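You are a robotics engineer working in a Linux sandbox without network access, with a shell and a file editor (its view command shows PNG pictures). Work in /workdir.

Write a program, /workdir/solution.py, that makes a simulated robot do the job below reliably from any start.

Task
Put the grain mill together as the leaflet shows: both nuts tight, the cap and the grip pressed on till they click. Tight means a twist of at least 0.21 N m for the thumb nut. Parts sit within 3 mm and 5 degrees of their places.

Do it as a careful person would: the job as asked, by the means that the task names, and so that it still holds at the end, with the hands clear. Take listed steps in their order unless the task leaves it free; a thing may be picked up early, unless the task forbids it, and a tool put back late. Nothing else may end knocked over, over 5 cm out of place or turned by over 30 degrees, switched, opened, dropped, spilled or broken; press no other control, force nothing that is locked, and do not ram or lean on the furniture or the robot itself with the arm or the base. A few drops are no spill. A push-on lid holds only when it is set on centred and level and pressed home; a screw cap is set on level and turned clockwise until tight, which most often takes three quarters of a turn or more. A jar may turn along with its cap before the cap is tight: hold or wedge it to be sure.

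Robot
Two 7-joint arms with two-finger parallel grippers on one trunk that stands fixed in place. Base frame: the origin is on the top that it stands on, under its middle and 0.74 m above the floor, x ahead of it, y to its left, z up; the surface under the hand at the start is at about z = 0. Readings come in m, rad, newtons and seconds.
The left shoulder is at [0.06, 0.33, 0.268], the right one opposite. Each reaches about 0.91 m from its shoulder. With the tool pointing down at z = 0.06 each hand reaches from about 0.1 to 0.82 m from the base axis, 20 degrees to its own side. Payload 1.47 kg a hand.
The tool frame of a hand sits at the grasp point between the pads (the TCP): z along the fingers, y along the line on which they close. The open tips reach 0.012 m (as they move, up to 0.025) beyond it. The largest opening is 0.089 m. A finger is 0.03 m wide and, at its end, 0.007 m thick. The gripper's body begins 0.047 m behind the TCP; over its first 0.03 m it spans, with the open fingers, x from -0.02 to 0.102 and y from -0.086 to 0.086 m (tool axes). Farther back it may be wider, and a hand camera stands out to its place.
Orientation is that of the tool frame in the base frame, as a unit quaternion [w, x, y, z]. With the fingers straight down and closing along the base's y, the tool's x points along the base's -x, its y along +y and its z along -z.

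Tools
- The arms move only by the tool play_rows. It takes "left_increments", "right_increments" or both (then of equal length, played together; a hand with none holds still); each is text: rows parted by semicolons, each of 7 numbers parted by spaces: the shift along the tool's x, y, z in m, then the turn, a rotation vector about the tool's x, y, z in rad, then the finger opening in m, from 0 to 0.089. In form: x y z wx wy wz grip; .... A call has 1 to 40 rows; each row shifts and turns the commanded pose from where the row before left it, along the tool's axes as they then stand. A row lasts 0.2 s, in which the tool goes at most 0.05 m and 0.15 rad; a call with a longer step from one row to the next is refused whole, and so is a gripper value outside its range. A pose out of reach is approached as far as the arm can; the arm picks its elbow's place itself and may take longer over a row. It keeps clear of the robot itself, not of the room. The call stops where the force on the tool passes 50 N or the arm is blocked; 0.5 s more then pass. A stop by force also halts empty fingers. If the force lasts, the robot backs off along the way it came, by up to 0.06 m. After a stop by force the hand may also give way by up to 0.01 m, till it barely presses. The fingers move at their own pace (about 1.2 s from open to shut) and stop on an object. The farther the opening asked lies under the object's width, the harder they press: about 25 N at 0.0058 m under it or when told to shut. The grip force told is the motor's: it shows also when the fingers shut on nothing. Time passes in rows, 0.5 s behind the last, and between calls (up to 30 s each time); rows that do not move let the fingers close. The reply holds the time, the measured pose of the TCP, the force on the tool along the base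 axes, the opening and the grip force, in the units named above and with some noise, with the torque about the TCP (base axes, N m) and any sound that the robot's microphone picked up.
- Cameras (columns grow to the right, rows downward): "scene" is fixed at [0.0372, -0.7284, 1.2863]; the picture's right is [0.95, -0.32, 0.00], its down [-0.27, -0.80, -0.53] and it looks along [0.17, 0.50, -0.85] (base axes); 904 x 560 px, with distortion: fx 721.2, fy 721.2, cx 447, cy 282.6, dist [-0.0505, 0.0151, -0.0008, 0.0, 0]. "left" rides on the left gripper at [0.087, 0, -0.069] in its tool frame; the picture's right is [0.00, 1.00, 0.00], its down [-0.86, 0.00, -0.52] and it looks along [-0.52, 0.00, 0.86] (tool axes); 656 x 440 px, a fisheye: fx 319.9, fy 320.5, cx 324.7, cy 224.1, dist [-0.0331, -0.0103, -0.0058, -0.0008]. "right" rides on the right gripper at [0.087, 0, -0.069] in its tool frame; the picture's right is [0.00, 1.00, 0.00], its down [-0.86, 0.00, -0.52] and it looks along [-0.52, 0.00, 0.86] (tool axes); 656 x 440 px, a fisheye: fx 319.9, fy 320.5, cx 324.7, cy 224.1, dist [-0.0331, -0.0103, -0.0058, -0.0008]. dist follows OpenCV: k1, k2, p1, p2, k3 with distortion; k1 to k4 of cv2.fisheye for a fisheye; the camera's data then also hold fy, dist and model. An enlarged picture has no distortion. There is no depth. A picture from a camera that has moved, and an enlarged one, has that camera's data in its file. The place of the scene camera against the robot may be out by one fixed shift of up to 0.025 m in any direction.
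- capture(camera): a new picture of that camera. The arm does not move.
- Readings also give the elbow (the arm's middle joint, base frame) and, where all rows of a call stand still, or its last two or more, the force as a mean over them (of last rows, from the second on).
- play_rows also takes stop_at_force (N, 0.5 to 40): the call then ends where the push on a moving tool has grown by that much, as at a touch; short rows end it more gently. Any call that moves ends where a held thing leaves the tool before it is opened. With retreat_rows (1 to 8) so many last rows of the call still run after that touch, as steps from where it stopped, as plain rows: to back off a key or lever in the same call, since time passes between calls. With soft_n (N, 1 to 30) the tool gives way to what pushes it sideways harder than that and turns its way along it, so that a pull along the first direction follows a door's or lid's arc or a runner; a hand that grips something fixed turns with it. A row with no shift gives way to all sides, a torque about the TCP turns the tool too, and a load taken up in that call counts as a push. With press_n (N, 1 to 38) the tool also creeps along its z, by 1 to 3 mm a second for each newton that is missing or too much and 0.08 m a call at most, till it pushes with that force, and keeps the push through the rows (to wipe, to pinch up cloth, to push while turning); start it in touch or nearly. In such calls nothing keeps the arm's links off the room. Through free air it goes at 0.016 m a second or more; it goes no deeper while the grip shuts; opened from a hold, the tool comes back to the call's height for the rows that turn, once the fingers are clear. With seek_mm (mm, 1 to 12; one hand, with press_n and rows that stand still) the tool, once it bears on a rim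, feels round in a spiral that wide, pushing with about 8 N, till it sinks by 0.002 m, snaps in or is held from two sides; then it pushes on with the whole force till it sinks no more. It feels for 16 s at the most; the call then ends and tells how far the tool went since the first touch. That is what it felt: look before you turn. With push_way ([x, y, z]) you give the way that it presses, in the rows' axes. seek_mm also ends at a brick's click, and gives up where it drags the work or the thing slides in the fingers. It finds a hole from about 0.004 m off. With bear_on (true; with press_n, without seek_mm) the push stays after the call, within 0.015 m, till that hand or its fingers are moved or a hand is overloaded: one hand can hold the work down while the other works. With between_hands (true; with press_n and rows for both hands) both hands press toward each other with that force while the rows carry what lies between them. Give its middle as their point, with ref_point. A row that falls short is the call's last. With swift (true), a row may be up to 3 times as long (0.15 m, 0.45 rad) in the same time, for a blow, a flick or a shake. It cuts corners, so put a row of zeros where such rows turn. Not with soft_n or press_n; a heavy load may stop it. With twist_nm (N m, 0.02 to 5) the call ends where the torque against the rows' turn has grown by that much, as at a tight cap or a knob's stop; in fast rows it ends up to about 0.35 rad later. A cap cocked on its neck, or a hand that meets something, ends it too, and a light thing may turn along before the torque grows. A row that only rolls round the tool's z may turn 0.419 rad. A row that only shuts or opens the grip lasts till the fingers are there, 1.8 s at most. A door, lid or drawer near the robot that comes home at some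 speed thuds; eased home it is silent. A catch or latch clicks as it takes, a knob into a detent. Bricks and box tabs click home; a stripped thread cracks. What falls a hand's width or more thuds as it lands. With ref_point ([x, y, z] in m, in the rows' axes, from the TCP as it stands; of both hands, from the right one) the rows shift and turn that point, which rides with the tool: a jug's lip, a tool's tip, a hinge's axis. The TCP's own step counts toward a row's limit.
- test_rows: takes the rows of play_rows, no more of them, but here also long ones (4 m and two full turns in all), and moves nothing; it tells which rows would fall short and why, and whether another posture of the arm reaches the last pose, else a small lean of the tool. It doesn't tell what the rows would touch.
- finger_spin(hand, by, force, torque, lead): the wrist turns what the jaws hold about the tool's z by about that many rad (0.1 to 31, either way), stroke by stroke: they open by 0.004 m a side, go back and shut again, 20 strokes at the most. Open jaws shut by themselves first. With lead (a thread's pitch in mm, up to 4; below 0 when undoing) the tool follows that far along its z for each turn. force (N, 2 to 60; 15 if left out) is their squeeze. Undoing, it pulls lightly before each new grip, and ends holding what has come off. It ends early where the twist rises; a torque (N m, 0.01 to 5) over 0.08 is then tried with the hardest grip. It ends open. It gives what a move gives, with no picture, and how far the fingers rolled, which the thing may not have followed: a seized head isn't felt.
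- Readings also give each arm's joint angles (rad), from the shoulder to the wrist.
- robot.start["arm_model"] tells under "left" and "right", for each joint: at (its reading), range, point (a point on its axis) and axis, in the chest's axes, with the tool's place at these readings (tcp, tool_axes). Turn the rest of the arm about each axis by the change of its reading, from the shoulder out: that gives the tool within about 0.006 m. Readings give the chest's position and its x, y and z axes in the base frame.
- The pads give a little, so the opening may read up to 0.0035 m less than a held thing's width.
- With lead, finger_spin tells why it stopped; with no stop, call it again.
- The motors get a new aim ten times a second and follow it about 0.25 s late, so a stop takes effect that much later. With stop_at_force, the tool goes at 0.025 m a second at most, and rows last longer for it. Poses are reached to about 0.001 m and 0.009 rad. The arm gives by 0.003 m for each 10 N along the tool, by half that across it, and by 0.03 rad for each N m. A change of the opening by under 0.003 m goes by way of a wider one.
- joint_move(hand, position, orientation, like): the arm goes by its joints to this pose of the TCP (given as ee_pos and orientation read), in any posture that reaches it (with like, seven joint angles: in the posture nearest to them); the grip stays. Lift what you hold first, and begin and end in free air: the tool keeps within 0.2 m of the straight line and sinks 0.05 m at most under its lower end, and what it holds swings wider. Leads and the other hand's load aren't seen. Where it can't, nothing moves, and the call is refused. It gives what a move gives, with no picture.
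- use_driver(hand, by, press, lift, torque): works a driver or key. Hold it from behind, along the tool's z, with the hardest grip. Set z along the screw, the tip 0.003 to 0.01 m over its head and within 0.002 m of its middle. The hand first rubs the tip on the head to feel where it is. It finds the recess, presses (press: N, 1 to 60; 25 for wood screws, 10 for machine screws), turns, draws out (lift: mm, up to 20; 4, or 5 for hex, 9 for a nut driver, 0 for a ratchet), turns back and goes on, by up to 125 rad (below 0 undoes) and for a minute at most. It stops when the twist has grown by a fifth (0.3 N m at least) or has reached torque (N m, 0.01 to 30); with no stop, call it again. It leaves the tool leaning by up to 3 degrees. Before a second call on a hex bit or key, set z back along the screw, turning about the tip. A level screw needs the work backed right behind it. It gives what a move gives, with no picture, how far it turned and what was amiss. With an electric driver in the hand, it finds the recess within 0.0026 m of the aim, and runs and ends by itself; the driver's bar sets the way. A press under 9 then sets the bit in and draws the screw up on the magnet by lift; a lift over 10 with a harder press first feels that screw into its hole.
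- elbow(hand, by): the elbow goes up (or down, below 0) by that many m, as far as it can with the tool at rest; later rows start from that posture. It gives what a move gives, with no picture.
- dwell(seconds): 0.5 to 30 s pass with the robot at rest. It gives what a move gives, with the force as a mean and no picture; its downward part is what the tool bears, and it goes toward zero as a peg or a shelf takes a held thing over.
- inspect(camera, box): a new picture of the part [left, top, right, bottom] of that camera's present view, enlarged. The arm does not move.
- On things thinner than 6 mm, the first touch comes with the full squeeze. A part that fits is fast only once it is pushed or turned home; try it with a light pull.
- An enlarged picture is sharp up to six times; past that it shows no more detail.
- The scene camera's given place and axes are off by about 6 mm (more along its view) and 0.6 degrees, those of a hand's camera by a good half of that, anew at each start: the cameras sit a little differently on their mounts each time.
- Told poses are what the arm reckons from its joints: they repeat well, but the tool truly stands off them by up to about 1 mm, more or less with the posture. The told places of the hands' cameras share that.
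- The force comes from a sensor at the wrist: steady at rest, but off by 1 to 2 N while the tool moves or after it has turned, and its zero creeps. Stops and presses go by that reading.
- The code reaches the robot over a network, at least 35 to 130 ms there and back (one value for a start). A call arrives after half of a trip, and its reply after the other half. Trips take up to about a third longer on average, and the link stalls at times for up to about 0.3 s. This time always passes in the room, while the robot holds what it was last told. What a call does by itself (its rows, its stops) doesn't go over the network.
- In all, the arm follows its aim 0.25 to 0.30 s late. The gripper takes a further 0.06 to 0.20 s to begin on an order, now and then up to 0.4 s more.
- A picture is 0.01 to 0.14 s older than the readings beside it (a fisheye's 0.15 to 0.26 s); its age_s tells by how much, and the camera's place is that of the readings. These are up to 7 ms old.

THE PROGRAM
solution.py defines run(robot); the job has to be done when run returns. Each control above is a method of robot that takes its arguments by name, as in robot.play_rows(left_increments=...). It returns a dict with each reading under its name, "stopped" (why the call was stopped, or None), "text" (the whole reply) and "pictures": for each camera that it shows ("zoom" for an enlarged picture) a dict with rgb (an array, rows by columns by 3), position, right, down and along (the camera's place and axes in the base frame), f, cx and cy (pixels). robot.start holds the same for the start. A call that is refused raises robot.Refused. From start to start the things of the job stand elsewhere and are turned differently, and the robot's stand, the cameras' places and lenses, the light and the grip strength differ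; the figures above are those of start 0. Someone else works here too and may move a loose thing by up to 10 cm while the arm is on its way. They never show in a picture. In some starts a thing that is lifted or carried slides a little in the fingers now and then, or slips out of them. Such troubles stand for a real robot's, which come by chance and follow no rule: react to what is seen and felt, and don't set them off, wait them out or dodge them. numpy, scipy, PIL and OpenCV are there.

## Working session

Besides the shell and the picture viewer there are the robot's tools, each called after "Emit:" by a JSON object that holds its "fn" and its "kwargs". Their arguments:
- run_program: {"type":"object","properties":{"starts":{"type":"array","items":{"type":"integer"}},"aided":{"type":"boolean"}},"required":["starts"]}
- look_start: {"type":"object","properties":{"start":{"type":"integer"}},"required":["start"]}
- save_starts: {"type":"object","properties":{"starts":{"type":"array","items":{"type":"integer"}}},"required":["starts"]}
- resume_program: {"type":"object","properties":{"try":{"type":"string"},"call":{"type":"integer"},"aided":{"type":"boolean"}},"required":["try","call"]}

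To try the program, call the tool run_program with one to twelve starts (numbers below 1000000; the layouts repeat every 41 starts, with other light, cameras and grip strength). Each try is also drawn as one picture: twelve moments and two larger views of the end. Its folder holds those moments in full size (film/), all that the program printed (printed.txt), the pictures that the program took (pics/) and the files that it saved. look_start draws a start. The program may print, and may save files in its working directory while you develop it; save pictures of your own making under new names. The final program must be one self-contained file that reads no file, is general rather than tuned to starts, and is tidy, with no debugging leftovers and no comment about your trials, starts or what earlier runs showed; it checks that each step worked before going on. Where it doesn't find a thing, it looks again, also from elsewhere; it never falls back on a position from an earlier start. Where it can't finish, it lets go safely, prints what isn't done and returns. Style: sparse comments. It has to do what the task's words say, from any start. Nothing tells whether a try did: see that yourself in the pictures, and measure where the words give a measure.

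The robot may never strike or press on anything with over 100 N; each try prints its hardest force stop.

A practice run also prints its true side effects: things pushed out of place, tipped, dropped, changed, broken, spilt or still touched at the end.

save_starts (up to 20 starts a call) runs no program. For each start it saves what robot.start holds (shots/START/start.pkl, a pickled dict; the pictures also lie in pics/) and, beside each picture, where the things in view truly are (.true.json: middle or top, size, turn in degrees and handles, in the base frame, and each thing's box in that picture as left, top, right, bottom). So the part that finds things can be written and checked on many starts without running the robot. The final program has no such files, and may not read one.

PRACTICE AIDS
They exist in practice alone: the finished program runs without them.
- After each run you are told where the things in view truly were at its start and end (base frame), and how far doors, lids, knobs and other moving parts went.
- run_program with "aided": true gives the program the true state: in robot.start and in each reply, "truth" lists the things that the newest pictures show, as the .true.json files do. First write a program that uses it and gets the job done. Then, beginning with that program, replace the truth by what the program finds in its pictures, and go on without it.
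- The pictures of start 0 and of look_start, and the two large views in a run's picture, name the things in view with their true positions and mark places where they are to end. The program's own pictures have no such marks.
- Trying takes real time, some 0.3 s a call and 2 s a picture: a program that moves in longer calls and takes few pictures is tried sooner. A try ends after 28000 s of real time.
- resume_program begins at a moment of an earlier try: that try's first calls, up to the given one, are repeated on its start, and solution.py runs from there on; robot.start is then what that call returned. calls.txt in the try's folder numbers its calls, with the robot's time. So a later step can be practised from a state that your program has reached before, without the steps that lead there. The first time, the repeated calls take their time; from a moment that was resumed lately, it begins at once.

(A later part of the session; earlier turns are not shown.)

```bash
cd /workdir && grep -E 'TROUBLE|LOSE|VERIFY|PLAN|sight_load|=====' runs/025_start96/log.txt | cut -c1-150 | uniq -c | head -120; ls -la --time-style=full-iso runs/025_start96/state* | awk '{print $7,$9}'
```

```text
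      1 [55 69s] VERIFY spindle cap 0.40 (386.48 -258.05 0.00 h0.1 l0.0) TRUE off [209. -51.  -1.] tilt 0
      1 [91 111s] VERIFY bearing bush 0.88 (321.60 272.99 -0.08 h1.5 l0.0) TRUE off [-0. -0. -1.] tilt 0
      1 [94 113s] ===== meal drawer
      1 [94 113s] PLAN thumb nut ('left', 28, 0, 0, 0, -160, 135)
      1 [103 145s] LOSE thumb nut
      1 [103 145s] TROUBLE meal drawer Lost('it slipped out of the fingers') ['fit_drawer', 'move_aside', 'set_down', 'go', 'travel', 'swing', 'swing', 'arriv
      1 [129 186s] VERIFY thumb nut 0.64 (341.64 -34.44 82.74 h-177.8 l168.2) TRUE off [-1. -1.  4.] tilt 168
      1 [129 186s] ===== meal drawer
      1 [129 186s] PLAN meal drawer ('left', 80, 0, 1, 3, 134, 0)
      1 [143 238s] sight_load 0.66 [-0.62  0.04  5.2 ] [-0.09  2.19  0.03] w 80.7
      1 [145 241s] sight_load 0.68 [-0.79  0.04  5.24] [-0.04  2.11  0.04] w 80.7
      1 [164 280s] ===== bearing bush
    193 [164 280s] PLAN bearing bush None
      1 [164 280s] PLAN stone case ('left', 76, 35, 2, 3, 70, 0)
      1 [172 323s] LOSE stone case
      1 [172 323s] TROUBLE bearing bush Lost('it slipped out of the fingers') ['fetch', 'make_room', 'move_aside', 'pick', 'move', 'play', 'arrive']
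      1 [186 344s] VERIFY stone case 0.76 (310.05 374.42 -0.08 h175.8 l0.1) TRUE off [ 0.  0. -0.] tilt 0
      1 [186 344s] ===== bearing bush
    193 [186 344s] PLAN bearing bush None
      1 [186 344s] PLAN stone case ('left', 76, 35, 1, 3, 130, 0)
      1 [197 389s] sight_load 0.69 [-0.4  -0.09  0.9 ] [-0.06  0.76  0.08] w 75.2
    185 [203 402s] PLAN bearing bush None
      1 [203 402s] PLAN stone case ('left', 76, 35, 1, 3, 130, 0)
      1 [213 444s] sight_load 0.81 [-0.31  0.08  0.2 ] [-0.07  0.48 -0.09] w 75.9
    185 [219 457s] PLAN bearing bush None
      1 [219 457s] PLAN stone case ('left', 76, 35, 1, 3, 130, 0)
      1 [226 498s] LOSE stone case
      1 [226 498s] TROUBLE bearing bush Lost('it slipped out of the fingers') ['fetch', 'make_room', 'move_aside', 'pick', 'move', 'play', 'arrive']
      1 [241 520s] VERIFY stone case 0.76 (427.13 385.77 -0.08 h40.3 l0.1) TRUE off [ 0. -0. -0.] tilt 0
      1 [241 520s] ===== bearing bush
    190 [241 520s] PLAN bearing bush None
      1 [241 520s] PLAN stone case ('left', 76, 35, 9, 3, 130, 0)
      1 [252 566s] sight_load 0.36 [ 1.33  0.14 25.26] [-0.15 -2.94 -1.08] w 74.4
    185 [257 586s] PLAN bearing bush None
      1 [257 586s] PLAN stone case ('left', 76, 35, 9, 3, 130, 0)
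      1 [266 628s] sight_load 0.70 [ 0.48 -0.04  0.16] [-0.06 -0.26  0.34] w 75.2
    185 [272 642s] PLAN bearing bush None
      1 [272 642s] PLAN stone case ('left', 76, 35, 9, 3, 130, 0)
      1 [281 684s] sight_load 0.69 [-0.12 -0.14 -0.18] [-0.2  -0.28  0.26] w 75.2
    185 [287 698s] PLAN bearing bush None
      1 [287 698s] PLAN stone case ('left', 76, 35, 9, 3, 130, 0)
      1 [296 740s] sight_load 0.69 [-0.3  -0.05  0.41] [ 0.07  0.02 -0.07] w 75.2
      1 [298 744s] LOSE stone case
      1 [298 744s] TROUBLE bearing bush Lost('it slipped out of the fingers') ['fetch', 'make_room', 'move_aside', 'set_down', 'move', 'play', 'arrive']
      1 [314 768s] VERIFY stone case 0.75 (417.44 411.37 -0.17 h43.2 l0.0) TRUE off [-1.  0. -0.] tilt 0
      1 [314 768s] ===== bearing bush
    193 [314 768s] PLAN bearing bush None
      1 [314 768s] PLAN stone case ('left', 76, 35, 9, 3, 130, 0)
      1 [325 815s] sight_load 0.68 [-0.72 -0.07  0.93] [-0.2  -0.59 -0.1 ] w 75.2
    183 [331 828s] PLAN bearing bush None
      1 [331 828s] PLAN stone case ('left', 76, 35, 9, 3, 130, 0)
      1 [340 871s] sight_load 0.65 [-0.4   0.07  0.54] [0.13 0.01 0.04] w 75.2
    183 [346 886s] PLAN bearing bush None
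      1 [346 886s] PLAN stone case ('left', 76, 35, 9, 3, 130, 0)
      1 [355 928s] sight_load 0.52 [-0.47 -0.06  1.37] [-0.   -0.53 -0.53] w 74.4
    183 [361 953s] PLAN bearing bush None
      1 [361 953s] PLAN stone case ('left', 76, 35, 9, 3, 130, 0)
      1 [368 995s] LOSE stone case
      1 [368 995s] TROUBLE bearing bush Lost('it slipped out of the fingers') ['fetch', 'make_room', 'move_aside', 'pick', 'move', 'play', 'arrive']
      1 [383 1016s] VERIFY stone case 0.74 (411.03 408.11 -0.10 h-134.9 l0.1) TRUE off [ 0.  0. -0.] tilt 0
      1 [383 1016s] ===== bearing bush
    189 [383 1016s] PLAN bearing bush None
      1 [383 1016s] PLAN stone case ('left', 76, 35, 9, 3, 130, 0)
      1 [394 1062s] sight_load 0.60 [0.34 0.23 1.08] [ 0.04 -0.03 -0.2 ] w 75.2
    183 [400 1076s] PLAN bearing bush None
      1 [400 1076s] PLAN stone case ('left', 76, 35, 9, 3, 130, 0)
      1 [404 1109s] TROUBLE bearing bush Lost('it is no longer where it was') ['fetch', 'make_room', 'move_aside', 'pick', 'take', 'track']
      1 [410 1115s] LOSE stone case
      1 [420 1132s] VERIFY stone case 0.75 (440.61 355.13 -0.09 h37.8 l0.0) TRUE off [-0.  0. -0.] tilt 0
      1 [420 1132s] ===== bearing bush
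    187 [420 1132s] PLAN bearing bush None
      1 [420 1132s] PLAN stone case ('left', 76, 35, 5, 3, -150, 0)
      1 [428 1176s] LOSE stone case
      1 [428 1176s] TROUBLE bearing bush Lost('it slipped out of the fingers') ['fetch', 'make_room', 'move_aside', 'pick', 'move', 'play', 'arrive']
      1 [443 1197s] VERIFY stone case 0.75 (409.07 369.07 -0.09 h60.0 l0.0) TRUE off [ 0.  0. -0.] tilt 0
      1 [443 1197s] ===== bearing bush
    186 [443 1197s] PLAN bearing bush None
      1 [443 1197s] PLAN stone case ('left', 76, 35, 1, 3, 90, 0)
      1 [454 1242s] sight_load 0.66 [-0.23  0.17  0.76] [ 0.15 -0.31 -0.11] w 75.9
    193 [460 1255s] PLAN bearing bush None
      1 [468 1306s] TROUBLE bearing bush Lost('it lies where no hand can take it') ['fetch', 'make_room', 'nudge']
      1 [475 1318s] LOSE bearing bush
      1 [493 1351s] VERIFY bearing bush 0.93 (292.07 317.82 0.11 h-8.5 l0.0) TRUE off [-1. -0. -0.] tilt 0
      1 [493 1351s] ===== bearing bush
    193 [493 1351s] PLAN bearing bush None
      1 [493 1351s] PLAN stone case ('left', 76, 35, 1, 3, 90, 0)
      1 [503 1393s] sight_load 0.69 [-0.21  0.04  1.  ] [ 0.32 -0.78 -0.08] w 75.2
    193 [509 1407s] PLAN bearing bush None
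      1 [509 1407s] PLAN stone case ('left', 76, 35, 1, 3, 90, 0)
      1 [518 1447s] sight_load 0.69 [ 0.13 -0.02  0.43] [ 0.09 -0.6   0.04] w 75.2
    193 [524 1460s] PLAN bearing bush None
      1 [524 1460s] PLAN stone case ('left', 76, 35, 1, 3, 90, 0)
      1 [533 1501s] sight_load 0.69 [0.1  0.06 0.67] [ 0.3  -0.64  0.03] w 75.2
    193 [539 1514s] PLAN bearing bush None
      1 [539 1514s] PLAN stone case ('left', 76, 35, 1, 3, 90, 0)
      1 [548 1554s] sight_load 0.69 [-0.31  0.04  0.34] [ 0.16 -0.51 -0.  ] w 75.2
    193 [554 1568s] PLAN bearing bush None
      1 [554 1568s] PLAN stone case ('left', 76, 35, 1, 3, 90, 0)
      1 [564 1609s] sight_load 0.70 [-0.05  0.06  0.62] [ 0.3  -0.65  0.14] w 75.2
      1 [570 1623s] TROUBLE bearing bush Trouble('no hand can take it to its place') ['fetch']
      1 [572 1624s] ===== bearing bush
    193 [572 1624s] PLAN bearing bush None
      1 [572 1624s] PLAN stone case ('left', 76, 35, 2, 3, 90, 0)
      1 [582 1666s] sight_load 0.74 [0.06 0.11 1.  ] [-0.16 -0.99  0.15] w 75.2
    193 [588 1680s] PLAN bearing bush None
      1 [588 1680s] PLAN stone case ('left', 76, 35, 2, 3, 90, 0)
      1 [597 1720s] sight_load 0.67 [-0.21  0.15  0.83] [-0.   -0.44 -3.13] w 74.4
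    193 [603 1735s] PLAN bearing bush None
      1 [603 1735s] PLAN stone case ('left', 76, 35, 2, 3, 90, 0)
      1 [613 1776s] sight_load 0.73 [0.47 0.17 0.27] [ 0.02 -0.47 -0.16] w 75.2
    193 [619 1790s] PLAN bearing bush None
      1 [619 1790s] PLAN stone case ('left', 76, 35, 2, 3, 90, 0)
      1 [628 1830s] sight_load 0.73 [-0.17  0.19 -0.04] [ 0.01 -0.35 -0.24] w 75.2
    193 [634 1844s] PLAN bearing bush None
      1 [634 1844s] PLAN stone case ('left', 76, 35, 2, 3, 90, 0)
      1 [644 1884s] sight_load 0.72 [-0.3   0.18  0.53] [ 0.04 -0.71  0.02] w 75.2
      1 [650 1898s] TROUBLE bearing bush Trouble('no hand can take it to its place') ['fetch']
      1 [652 1900s] ===== bearing bush
    193 [652 1900s] PLAN bearing bush None
      1 [652 1900s] PLAN stone case ('left', 76, 35, 2, 3, 90, 0)
12:29:55.042834024 runs/025_start96/state_103.pkl
12:32:16.139715716 runs/025_start96/state_129.pkl
12:34:08.657355865 runs/025_start96/state_164.pkl
12:40:38.038870057 runs/025_start96/state_172.pkl
12:41:12.213572693 runs/025_start96/state_186.pkl
13:01:02.639931737 runs/025_start96/state_226.pkl
13:01:41.035097035 runs/025_start96/state_241.pkl
13:25:03.461385786 runs/025_start96/state_298.pkl
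13:25:32.601759988 runs/025_start96/state_314.pkl
13:50:05.758579621 runs/025_start96/state_368.pkl
13:50:35.511266423 runs/025_start96/state_383.pkl
14:02:42.607772482 runs/025_start96/state_404.pkl
14:03:15.063057226 runs/025_start96/state_420.pkl
14:08:50.673633596 runs/025_start96/state_428.pkl
14:09:17.772954595 runs/025_start96/state_443.pkl
14:19:50.326602746 runs/025_start96/state_468.pkl
14:21:01.396553956 runs/025_start96/state_493.pkl
14:47:58.837966018 runs/025_start96/state_570.pkl
14:48:00.099605686 runs/025_start96/state_572.pkl
15:13:50.799766356 runs/025_start96/state_650.pkl
15:13:51.955595479 runs/025_start96/state_652.pkl
12:28:48.554672263 runs/025_start96/state_94.pkl
```

```bash
cd /workdir && wc -l src/*.py && cat src/i_job.py
```

```text
    66 src/a_math.py
    97 src/b_shape.py
   388 src/c_parts.py
   238 src/d_vision.py
    59 src/e_kin.py
   150 src/f_arm.py
   253 src/g_room.py
   363 src/h_eyes.py
   499 src/i_job.py
  2113 total
# ---------------------------------------------------------------- the job

ON_SPINDLE = ('runner stone', 'feed worm', 'bridge bar', 'crank', 'spindle cap')
KEYED = ('runner stone', 'feed worm', 'crank')
DRAWER_OUT, DRAWER_HALF = 123, 70  # how far the drawer stands out before the slot, and when it is let go
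PITCH, STROKE = 1.25, 170          # of the nuts' thread, and of the hand that turns them
AWKWARD = 16                       # cost of a pick above which the part is first moved to a better spot
TRIES, SEARCHES = 10, 2            # for each part


def picking_legs(hand, part, pose):
    hang = hand[2, 3] - part.bottom(pose)
    if part.name in RACK_PLACES:
        nears = [shift(z=45) @ hand]
    else:
        nears = [hand @ shift(z=-back) for back in ((45,) if lean(hand) > 165 else (45, 140))]
    return [[raised(near, CRUISE - 15 + hang), near, hand] for near in nears]


def fitting_legs(hand, part, pose):
    if part.name == 'meal drawer':
        ways = [[shift(aside, -DRAWER_OUT, 230), shift(aside, -DRAWER_OUT - 3, 20),
                 shift(slant, -DRAWER_OUT - abs(slant) / 3, 0.8) @ turn(z=slant), shift(0, -DRAWER_HALF, 0.8)]
                for aside, slant in ((0, 0), (-12, -3), (12, 3), (-45, -3), (45, 3))]
        return [[pose @ step @ inv(pose) @ hand for step in way] for way in ways]
    near = shift(z=part.gates[0] + 28) @ hand
    strokes = [hand @ turn(z=STROKE * k / 2) for k in (-1, 0, 1, 0)] * (part.name == 'thumb nut')
    return [[raised(shift(z=45) @ near, CRUISE - 15 + hand[2, 3] - pose[2, 3]), near, hand, *strokes]]


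class Job:
    def __init__(self, robot):
        self.room = Room(robot)
        self.eyes = Eyes(self.room)
        self.snapped, self.mishaps = set(), (Trouble, robot.Refused, ValueError)

    def options(self, part, grasps, poses, make_legs):
        """For each arm and grasp, the best stance for the part at any of the poses."""
        room, obstacles, best = self.room, self.room.obstacles(part), {}
        mates = room.assembly() if room.on_course(part, poses[0]) else [room.rack] * (part.name in RACK_PLACES)
        cases = [(grasp, leg) for grasp in grasps for pose in poses for leg in make_legs(pose @ grasp.pose, part, pose)]
        costs = np.array([grasp.cost + room.crowding(leg, grasp.opening, obstacles) for grasp, leg in cases])
        for i in np.flatnonzero(costs < np.inf):
            grasp, leg = cases[i]
            costs[i] += room.scraping(leg, apply(inv(grasp.pose), part.shape.cloud[::2]), room.obstacles(part, *mates))
            costs[i] += norm(leg[1][:2, 3] - leg[2][:2, 3]) / 60
            costs[i] += 9 * (not mates and room.screened(leg[1], part.focus(leg[2] @ inv(grasp.pose)), obstacles))
        for arm in room.arms * bool(cases):
            for (grasp, _), stance in zip(cases, room.stances(arm, [leg for _, leg in cases], costs)):
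                if stance.cost < getattr(best.get((arm, grasp)), 'cost', np.inf):
                    best[arm, grasp] = stance
        return best

    def placings(self, part, grasps, make_legs=fitting_legs):
        return self.options(part, grasps, part.alike(self.room.seat(part)), make_legs)

    def plan(self, part, pose):
        """The grasp and the two stances with which one hand takes the part from pose and fits it, or None."""
        grasps = part.grasps
        if not upright(pose):
            grasps = part.turnings(pose) if part.name == 'spindle' else []
        picks, places = self.options(part, grasps, part.alike(pose), picking_legs), self.placings(part, grasps)
        plans = [(key[1], picks[key], places[key]) for key in picks if key in places]
        return min(plans, key=lambda plan: plan[1].cost + plan[2].cost, default=None)

    def workable(self, part, pose):
        if upright(pose) or part.name == 'spindle':
            return self.plan(part, pose)
        return self.options(part, part.turnings(pose), part.alike(pose), picking_legs)

    def free_spot(self, part, arm, grasp, choosy=True):
        """A stance for setting the part down where a hand can go on with it, or None. A part that is to lie
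        on its side has its top toward the arm, or else across."""
        room = self.room
        front, left = room.corner
        spots = corners(np.arange(130, front - 130, 35), np.arange(left - 1080, left - 130, 35), (4,))
        space = distances(spots, [*room.obstacles(part), self.drawer_way()], 150) - part.shape.radius
        strain = abs(norm(spots[:, :2] - arm.chain.shoulder[:2], axis=1) - 380)
        order = np.argsort(ramp(strain, 60, 200) + ramp(space, 90, 20))
        fingers = apply(part.lying(0, 0, rest=grasp.rest) @ grasp.pose, gripper(grasp.opening).hull)
        lift = shift(z=np.clip(1 - fingers[:, 2].min(), 0, 6))
        for (x, y, _), facing in itertools.product(spots[order][space[order] > 20][:48:3], (1.1, 0)):
            poses = [lift @ part.lying(x, y, yaw, grasp.rest) for yaw in range(0, 360, 20)]
            poses = [pose for pose in poses if abs(pose[:2, 2] @ unit(arm.chain.shoulder[:2] - (x, y)) - facing) < 0.3]
            stance = poses and self.options(part, [grasp], poses, picking_legs).get((arm, grasp))
            if stance and (not choosy or self.workable(part, part.flat(stance.leg[-1] @ inv(grasp.pose)))):
                return stance

    def drawer_way(self):
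        drawer = self.room.parts[0]
        return Shape().box(both(65), (-80 if drawer.fitted else -215, -65), (0, 60)), self.room.mill.pose

    def move_aside(self, part, limit=np.inf):
        """Puts the part on a better spot, nearer to upright if it has fallen over. False if no hand can take it."""
        pose, grasps = part.pose, part.shiftings(part.pose) if lean(part.pose) > 17 else []
        if part.name != 'spindle':
            grasps += [*part.grasps, *part.holds] if upright(pose) else part.turnings(pose)
        picks = self.options(part, grasps, part.alike(pose), picking_legs)
        for (arm, grasp), start in sorted(picks.items(), key=lambda pick: pick[1].cost)[:12]:
            goal = start.cost < limit and self.free_spot(part, arm, grasp)
            if goal:
                self.pick(part, grasp, start)
                self.set_down(goal)
                return True
        return False

    def make_room(self, part):
        """Moves the part, or else the nearest of its neighbours."""
        cloud = apply(part.pose, part.shape.cloud)
        gaps = {other: distances(cloud, [(other.shape, other.pose)], 99).min() for other in self.room.loose()}
        neighbours = sorted((other for other in gaps if gaps[other] < 90 and other is not part), key=gaps.get)
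        if not any(map(self.move_aside, (part, *neighbours))):
            self.nudge(part)

    def nudges(self, part):
        """Legs for the shut fingers that take the part away from what it lies against, each with its cost and
        whether they draw it by its top instead of shoving it."""
        room, obstacles = self.room, self.room.obstacles(part)
        cloud, middle, bottom = apply(part.pose, part.shape.cloud), part.focus(part.pose), part.bottom(part.pose)
        top = cloud[np.argmax(cloud[:, 2] - 0.4 * norm((cloud - middle)[:, :2], axis=1))]

        def hindrance(way):
            return np.ptp(cloud @ way) / 15 - distances(cloud + 25 * way, obstacles, 30).mean()

        ways = sorted(ring(1, 0), key=hindrance)[:4]
        for (rank, way), yaw, tilt in itertools.product(enumerate(ways), range(0, 360, 90), (0, -25, 25, -45)):
            rear = cloud[np.argmin(cloud @ way + 2 * abs(np.cross(cloud - middle, way)[:, 2]))]
            starts = [(rear, back, bottom + up) for back in (11, 20, 34) for up in (2, 10) if bottom + up < rear[2] + 9]
            starts += [(top, -6 * (not tilt), top[2] - 1)] * (yaw % 180 == 0)
            for point, back, tip in starts:
                x, y, _ = point - back * way
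                hand = clasp(0, tip, np.degrees(np.arctan2(way[1], way[0])) + yaw, tilt, x, y, inset=0)
                leg = [raised(hand, CRUISE), hand, shift(*way * (40 + max(back, 5))) @ hand]
                own = 20 if point is top else room.crowding(leg[:2], 0, [(part.shape, part.pose)]) / 4
                yield leg, rank + abs(tilt) / 5 + own + room.crowding(leg, 0, obstacles), point is top

    def nudge(self, part):
        room = self.room
        if np.ptp(apply(part.pose, part.shape.hull)[:, 2]) > 80:
            raise Trouble('no hand can take it')
        legs, costs, by_top = zip(*self.nudges(part))
        drawing = {stance: top for arm in room.arms for stance, top in zip(room.stances(arm, legs, costs), by_top)}
        stance = cheapest(drawing)
        arm, (_, start, end) = room.go(stance), stance.leg
        arm.set_grip(0)
        arm.move(shift(z=35) @ start)
        if drawing[stance]:
            arm.move(shift(z=-3) @ start, step=2, stop_at_force=3)
            arm.press(4, between(arm.aim, end @ inv(start) @ arm.aim, 3))
        else:
            arm.move(start, end, step=3, stop_at_force=5)
        arm.move(shift(z=45) @ arm.aim, step=10)
        raise Lost('it lies where no hand can take it')

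    def set_down(self, stance):
        arm, part = self.room.go(stance), stance.arm.load
        self.eyes.sight_load(arm)
        pose = stance.leg[-1] @ inv(arm.grasp.pose)
        hand = pose @ inv(arm.hold)
        arm.move(shift(z=30) @ stance.leg[1])
        arm.move(stance.leg[1], shift(z=5) @ hand, shift(z=-3) @ hand, step=(5, 5, 1), stop_at_force=4)
        if norm(arm.pose[:3, 3] - hand[:3, 3]) > 6:
            raise Lost('something lies on the spot that was meant for it')
        self.release(arm)
        part.pose = part.flat(pose)
        arm.retreat()

    def take(self, part, grasp, stance):
        """Comes down to the part, looking at it twice, and grips it."""
        room, arm = self.room, self.room.go(stance)
        top, near, planned = stance.leg
        part.pose, approach = part.nearest(part.pose, planned @ inv(grasp.pose)), inv(planned) @ near
        with contextlib.suppress(Lost):
            self.eyes.track(arm, part)
        hand = part.pose @ grasp.pose
        if room.crowding([top, hand @ approach, hand], grasp.opening, room.obstacles(part)) == np.inf:
            raise Trouble('the hand cannot get at it')
        if norm(rotvec(inv(planned) @ hand)) < 20:
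            arm.grip = grasp.opening
            arm.move(hand @ approach)
            self.eyes.track(arm, part)
        hand = part.pose @ grasp.pose
        if norm(rotvec(inv(planned) @ hand)) >= 20:
            raise Trouble('it has been turned')
        if not arm.move(hand @ shift(*6 * unit(approach[:3, 3])), hand, step=(5, 1.5), stop_at_force=6):
            if norm(arm.pose[:3, 3] - hand[:3, 3]) > 3:
                raise Lost('the fingers met something on their way to it')
            arm.move(shift(z=1) @ arm.aim)
        arm.set_grip(grasp.width - 12)
        if not -4.2 < arm.width - grasp.width < 3:
            raise Lost('the fingers did not close on it')
        part.last = part.pose
        arm.load, arm.grasp, arm.hold, arm.clamp = part, grasp, inv(grasp.pose), arm.width

    def pick(self, part, grasp, stance):
        self.take(part, grasp, stance)
        top, near, hand = stance.leg
        stance.arm.move(stance.arm.aim @ inv(hand) @ near, top, step=(8, 35))

    def release(self, arm):
        arm.load = None
        arm.set_grip(arm.clamp + 12)
        arm.move(arm.aim @ shift(z=-45), step=10)

    def course(self, part, seat):
        """Gives the part's pose at each height over its seat, to suit how its mate stands."""
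        room, aside, twisted = self.room, np.zeros(3), 0.0
        if part.name in ON_SPINDLE:
            spindle = room.part('spindle').pose
            aside = (apply(spindle, (0, 0, 159)) - seat[:3, 3]) * (1, 1, 0)
            twisted = wrap(heading(spindle) - heading(seat), 90) * (part.name in KEYED)
        if part.name == 'crank grip':
            seat = shift(*apply(room.part('crank').pose, (75, 0, 43)) - (0, 0, 17) - seat[:3, 3]) @ seat
        return lambda height: (shift(*aside * ramp(height - part.gates[0], -30, -12))
                               @ seat @ shift(z=height) @ turn(z=twisted))

    def line_up(self, part, stance):
        """Comes down to just over the mate, measuring it and the held part. Gives the part's course."""
        room, eyes, arm = self.room, self.eyes, stance.arm
        way_round = part.nearest(UPRIGHT, inv(room.seat(part)) @ stance.leg[-1] @ inv(arm.grasp.pose))
        mouth = apply(room.seat(part), (0, 0, part.gates[0] - 10))
        views = [arm.zoom(apply(room.mill.pose, (0, 0, 100)), 125)]
        mate = room.part('crank' if part.name == 'crank grip' else 'spindle')
        loose = part.name in (*ON_SPINDLE, 'crank grip')
        if loose:
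            views.append(arm.zoom(mouth, 45))
        eyes.sight_load(arm)
        arm.move(room.seat(part) @ way_round @ shift(z=part.gates[0] + 28) @ inv(arm.hold))
        views.append(arm.zoom(mouth, 110 if part.shape.radius > 50 and not loose else 50))
        eyes.sight_mill(arm, views)
        if loose:
            eyes.sight_fitted(mate, views, (0.3, 0.3, 0.3, 0.7, 0.7, 2))
        eyes.sight_load(arm)
        return self.course(part, room.seat(part) @ way_round)

    def sink(self, arm, part, course):
        """Lowers the part along its course till it touches. Gives its height over the seat."""
        heights = [max(-2, self.height(arm, course))]
        while heights[-1] > -2.5:
            slow = any(-3.5 < heights[-1] - gate < 6 for gate in (*part.gates, 0))
            heights.append(heights[-1] - (1.2 if slow else 4))
        arm.move(*(course(height) @ inv(arm.hold) for height in heights[1:]), step=5, stop_at_force=5)
        return self.height(arm, course)

    def height(self, arm, course):
        return (arm.pose @ arm.hold)[2, 3] - course(0)[2, 3]

    def lower(self, arm, part, course, goal=1.5):
        """Works the part down over its mate till it is no higher than goal."""
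        if self.sink(arm, part, course) < goal:
            return
        for attempt in range(0 if part.name == 'spindle' else 4):
            self.eyes.sight_load(arm, wide=False)
            if attempt % 2 and part.period:
                swings = 5 * np.sin(np.linspace(0, 2 * np.pi, 17))
                arm.press(4, [arm.aim @ arm.hold @ turn(z=angle) @ inv(arm.hold) for angle in swings])
            elif self.height(arm, course) > goal:
                arm.press(8, seek_mm=3)
            self.eyes.sight_load(arm, wide=False)
            if self.sink(arm, part, course) < goal + 1.5:
                return
        for aside in np.vstack([np.zeros(3), ring(2, 0, n=6), ring(3.6, 0, n=10)]):
            arm.move(shift(z=4) @ arm.aim)
            self.eyes.sight_load(arm, wide=False)
            arm.move(shift(*aside) @ course(self.height(arm, course)) @ inv(arm.hold), step=1, stop_at_force=8)
            if self.sink(arm, part, lambda height: shift(*aside) @ course(height)) < goal + 1.5:
                return
        raise Trouble('it does not go down to its seat')

    def square_up(self, arm, part):
        """Swings the crank to where the leaflet shows it: first a little past, for its play on the spindle."""
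        if part.name not in ('crank', 'crank grip'):
            return
        mill, crank = self.room.mill.pose, self.room.part('crank')
        askew, before = wrap(heading(crank.pose) - heading(mill)), crank.pose
        if abs(askew) > 2:
            angles = [*np.linspace(0, askew + 3 * np.sign(askew), 15), askew]
            arm.move(*(spun(arm.aim, mill[:3, 3], -angle) for angle in angles), stop_at_force=6)
            crank.pose = spun(before, mill[:3, 3], -askew)

    def insert(self, arm, part, course):
        self.lower(arm, part, course)
        self.square_up(arm, part)
        self.release(arm)

    def slide_in(self, stance):
        """Sets the drawer on the apron and slides it half-way into its slot."""
        room, eyes, arm = self.room, self.eyes, stance.arm
        way = [inv(room.mill.pose) @ hand @ arm.hold for hand in stance.leg[1:]]
        eyes.sight_mill(arm, [arm.zoom(apply(room.mill.pose, (0, 0, 100)), 125)])
        eyes.sight_load(arm)
        arm.move(shift(z=55) @ room.mill.pose @ way[0] @ inv(arm.hold))
        eyes.sight_load(arm)
        over, mouth, inside = room.mill.pose @ way
        if not arm.move(over @ inv(arm.hold), step=5, stop_at_force=6):
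            raise Lost('something lies before the slot')
        for aside, up in itertools.product((0, 1.8, -1.8), (0, -1.2, 1.2)):
            offset = shift(*aside * room.mill.pose[:2, 0], up)
            arm.move(offset @ mouth @ inv(arm.hold), step=3, stop_at_force=10)
            if arm.move(offset @ inside @ inv(arm.hold), step=3, stop_at_force=6):
                self.release(arm)
                return arm.retreat()
            eyes.sight_load(arm)
        raise Trouble('it does not go into the slot')

    def push_stances(self, drawer):
        """Ways to push the drawer home: by its tab, or with shut fingers against the tab's end."""
        room, seat, tilts, cases = self.room, self.room.seat(drawer), (0, -25, 25, -45, 45), []
        for push in (*leaning(0, 26, tilts, (0, 180), 3, y=-83.6 - 7, inset=1),
                     *leaning(0, 20, (0,), both(90), y=-83.6 - 15), *leaning(7.8, 13, tilts, both(90), y=-82)):
            start = seat @ shift(0, -DRAWER_HALF - 11 * (not push.width)) @ push.pose
            for top in (start, shift(40, -start[1, 3] / 2) @ start):
                leg = [raised(top, CRUISE), shift(z=35) @ start, start, seat @ push.pose]
                cases.append((push, leg, push.cost + room.crowding(leg, push.opening, room.obstacles(drawer))))
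        pushes, legs, costs = zip(*cases)
        return {stance: push for arm in room.arms for stance, push in zip(room.stances(arm, legs, costs), pushes)}

    def push_home(self, drawer):
        room, seat, pushes = self.room, self.room.seat(drawer), self.push_stances(drawer)
        stance = cheapest(pushes)
        arm = room.go(stance)
        start, end = arm.base @ inv(room.mill.pose) @ stance.leg[2:]
        arm.grip = pushes[stance].opening * bool(pushes[stance].width)
        arm.move(shift(z=35) @ start)
        if not arm.move(start, step=5, stop_at_force=6):
            raise Lost('the fingers met something on their way to its tab')
        arm.set_grip(0)
        unhindered = arm.move(*(shift(*far * seat[:3, 1]) @ end for far in (-9, 9)), step=(5, 1), stop_at_force=8)
        short = (end - arm.pose)[:3, 3] @ seat[:3, 1]
        arm.set_grip(pushes[stance].opening * bool(pushes[stance].width))
        arm.move(*(shift(*-8 * seat[:2, 1], up) @ arm.aim for up in (0, 45)), step=10)
        if unhindered or short > 9:
            raise Trouble('it did not go in to its stop')
        drawer.pose = seat
        self.confirm(arm, drawer, 2.5)

    def stroke(self, arm, part, course, sweep, step, torque):
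        """Takes a new grip on the nut and turns it. True if its resistance rose to the torque."""
        height = max(0, part.pose[2, 3] - course(0)[2, 3])
        middle = course(height + 1.5) @ arm.grasp.pose
        arm.set_grip(arm.clamp + 8)
        arm.roll(-sweep / 2 - heading(inv(middle) @ arm.aim))
        arm.move(middle @ turn(z=-sweep / 2))
        idle = arm.torque
        arm.set_grip(arm.clamp - 8)
        resisted = not arm.roll(sweep, step, PITCH * (height > 0), twist_nm=max(0.15, torque + idle - arm.torque))
        part.pose = course(height - PITCH * (heading(inv(middle) @ arm.pose) + sweep / 2) / 360)
        return resisted

    def screw_on(self, arm, part, course):
        self.lower(arm, part, course, part.gates[-1] + 1.5)
        part.pose, arm.load = course(min(self.height(arm, course), part.gates[-1])), None
        stroke, torque, tight = functools.partial(self.stroke, arm, part, course), 0.3, 0
        for count in range(1, 31):
            if not stroke(STROKE, 22, 0.15):
                continue
            if part.pose[2, 3] - course(0)[2, 3] < 4:
                tight += sum(stroke(60, 1.5, torque) for _ in range(2))
                if tight >= 2:
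                    return self.release(arm)
                torque = max(0.225, torque - 0.02)
            elif stroke(60, 1.5, 0.15):
                for _ in range(count + 1):
                    stroke(-STROKE, 12, 1.0)
                raise Trouble('it jams on the thread')
        raise Trouble('it does not get tight')

    def click_on(self, arm, part, course):
        """Sets the part on, then presses on its top with shut fingers till it snaps."""
        arm.heard = ''
        self.lower(arm, part, course, 5)
        self.square_up(arm, part)
        course, over = self.course(part, self.room.seat(part)), arm.aim @ shift(z=-45)
        top = shift(*course(part.shape.high[2] + tip_reach(0))[:3, 3] - over[:3, 3]) @ over
        self.release(arm)
        arm.set_grip(0)
        if arm.move(shift(z=7) @ top, shift(z=-8) @ top, step=(5, 1), stop_at_force=4):
            part.lose()
            raise Lost('it did not stay on')
        for force in (14, 22, 32):
            arm.press(force, [arm.aim] * 6)
            if 'snap' in arm.heard:
                self.snapped.add(part)
                break
        arm.move(over, step=10)
        arm.set_grip(OPEN)
        part.pose = course(0)
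        if part not in self.snapped:
            raise Trouble('it does not click')

    def confirm(self, arm, part, tolerance=4.5):
        """Backs away and checks in pictures that the part sits in its place."""
        room, eyes, expected = self.room, self.eyes, part.pose
        views = [eyes.close_up(arm, part, expected)]
        arm.move(raised(shift(z=40) @ arm.aim, CRUISE))
        arm.set_grip(OPEN)
        for side in (None, 180, 90, 270):
            arm = eyes.look_at(part.focus(expected), 200, side) if side else arm
            views.append(eyes.close_up(arm, part, expected))
            score = eyes.sight_fitted(part, views[-2:])
            off, part.pose = inv(room.seat(part)) @ part.pose, expected
            if score > LIKELY and norm(off[:3, 3]) < tolerance and lean(off) < 4:
                part.pose, part.fitted = room.seat(part) @ turn(z=heading(off)), True
                return
        raise Lost('it is not in its place')

    def fetch(self, part):
        """Takes the part up, moving things aside if need be. Gives the stance for fitting it."""
        arm = self.room.active
        if arm.load is part:
            return cheapest([stance for stance in self.placings(part, [arm.grasp]).values() if stance.arm is arm])
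        for _ in range(5):
            plan = self.plan(part, part.pose)
            if not plan:
                self.make_room(part)
            elif plan[1].cost < AWKWARD or not self.move_aside(part, plan[1].cost - 5):
                self.pick(part, *plan[:2])
                return plan[2]
        raise Trouble('no hand can take it to its place')

    def fit_drawer(self, drawer):
        room = self.room
        if not room.on_course(drawer, drawer.pose):
            for part in room.loose():
                in_the_way = distances(apply(part.pose, part.shape.cloud), [self.drawer_way()], 1).min() < 0
                if in_the_way and part is not drawer:
                    self.move_aside(part)
            goal = self.fetch(drawer)
            room.go(goal)
            self.slide_in(goal)
        self.push_home(drawer)

    def fit_part(self, part):
        room = self.room
        if part.name == 'meal drawer':
            return self.fit_drawer(part)
        if part in room.loose() and room.on_course(part, part.pose):
            grasps = {stance: key[1] for key, stance in self.placings(part, part.grasps, picking_legs).items()}
            goal = cheapest(grasps)
            self.take(part, grasps[goal], goal)
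            course = self.course(part, part.nearest(room.seat(part), part.pose))
        else:
            goal = self.fetch(part)
            room.go(goal)
            course = self.line_up(part, goal)
        methods = {'thumb nut': self.screw_on, 'spindle cap': self.click_on, 'crank grip': self.click_on}
        methods.get(part.name, self.insert)(goal.arm, part, course)
        self.confirm(goal.arm, part)

    def let_go(self, keep=None):
        """Draws the working hand back and sets down what it holds."""
        room, arm = self.room, self.room.active
        if not arm.load:
            arm.set_grip(arm.width + 12)
        arm.retreat()
        part = arm.load
        if part and part is not keep:
            origins = [] if room.on_course(part, part.last) else [arm.grasp]
            back = self.options(part, origins, part.alike(part.last), picking_legs).get((arm, arm.grasp))
            self.set_down(cheapest(filter(None, [back or self.free_spot(part, arm, arm.grasp, False)])))
        if not arm.load:
            arm.set_grip(OPEN)

    def recover(self, part, trouble):
        spot = self.room.active.pose[:3, 3]
        self.room.dead_ends.append(self.room.stance)
        self.let_go(keep=part if part.name == 'spindle' else None)
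        if isinstance(trouble, Lost) and not self.room.active.load:
            self.eyes.review(spot)

    def assemble(self):
        for part in self.room.parts:
            trouble, tries, searches = None, 0, 0
            while not part.fitted:
                if tries == TRIES or searches == SEARCHES:
                    raise Trouble(f'{part.name}: {trouble}')
                try:
                    if trouble:
                        self.recover(part, trouble)
                    if part.pose is None:
                        searches += bool(trouble)
                        raise Lost('it was not found')
                    self.fit_part(part)
                except self.mishaps as error:
                    trouble, tries = error, tries + 1


def run(robot):
    job = Job(robot)
    room = job.room
    try:
        job.eyes.explore()
        job.assemble()
    except job.mishaps as trouble:
        print(f'Stopped ({trouble}). Not fitted:', ', '.join(part.name for part in room.parts if not part.fitted))
        with contextlib.suppress(*job.mishaps):
            job.let_go()
    with contextlib.suppress(*job.mishaps):
        room.go(room.rest(room.active))
```

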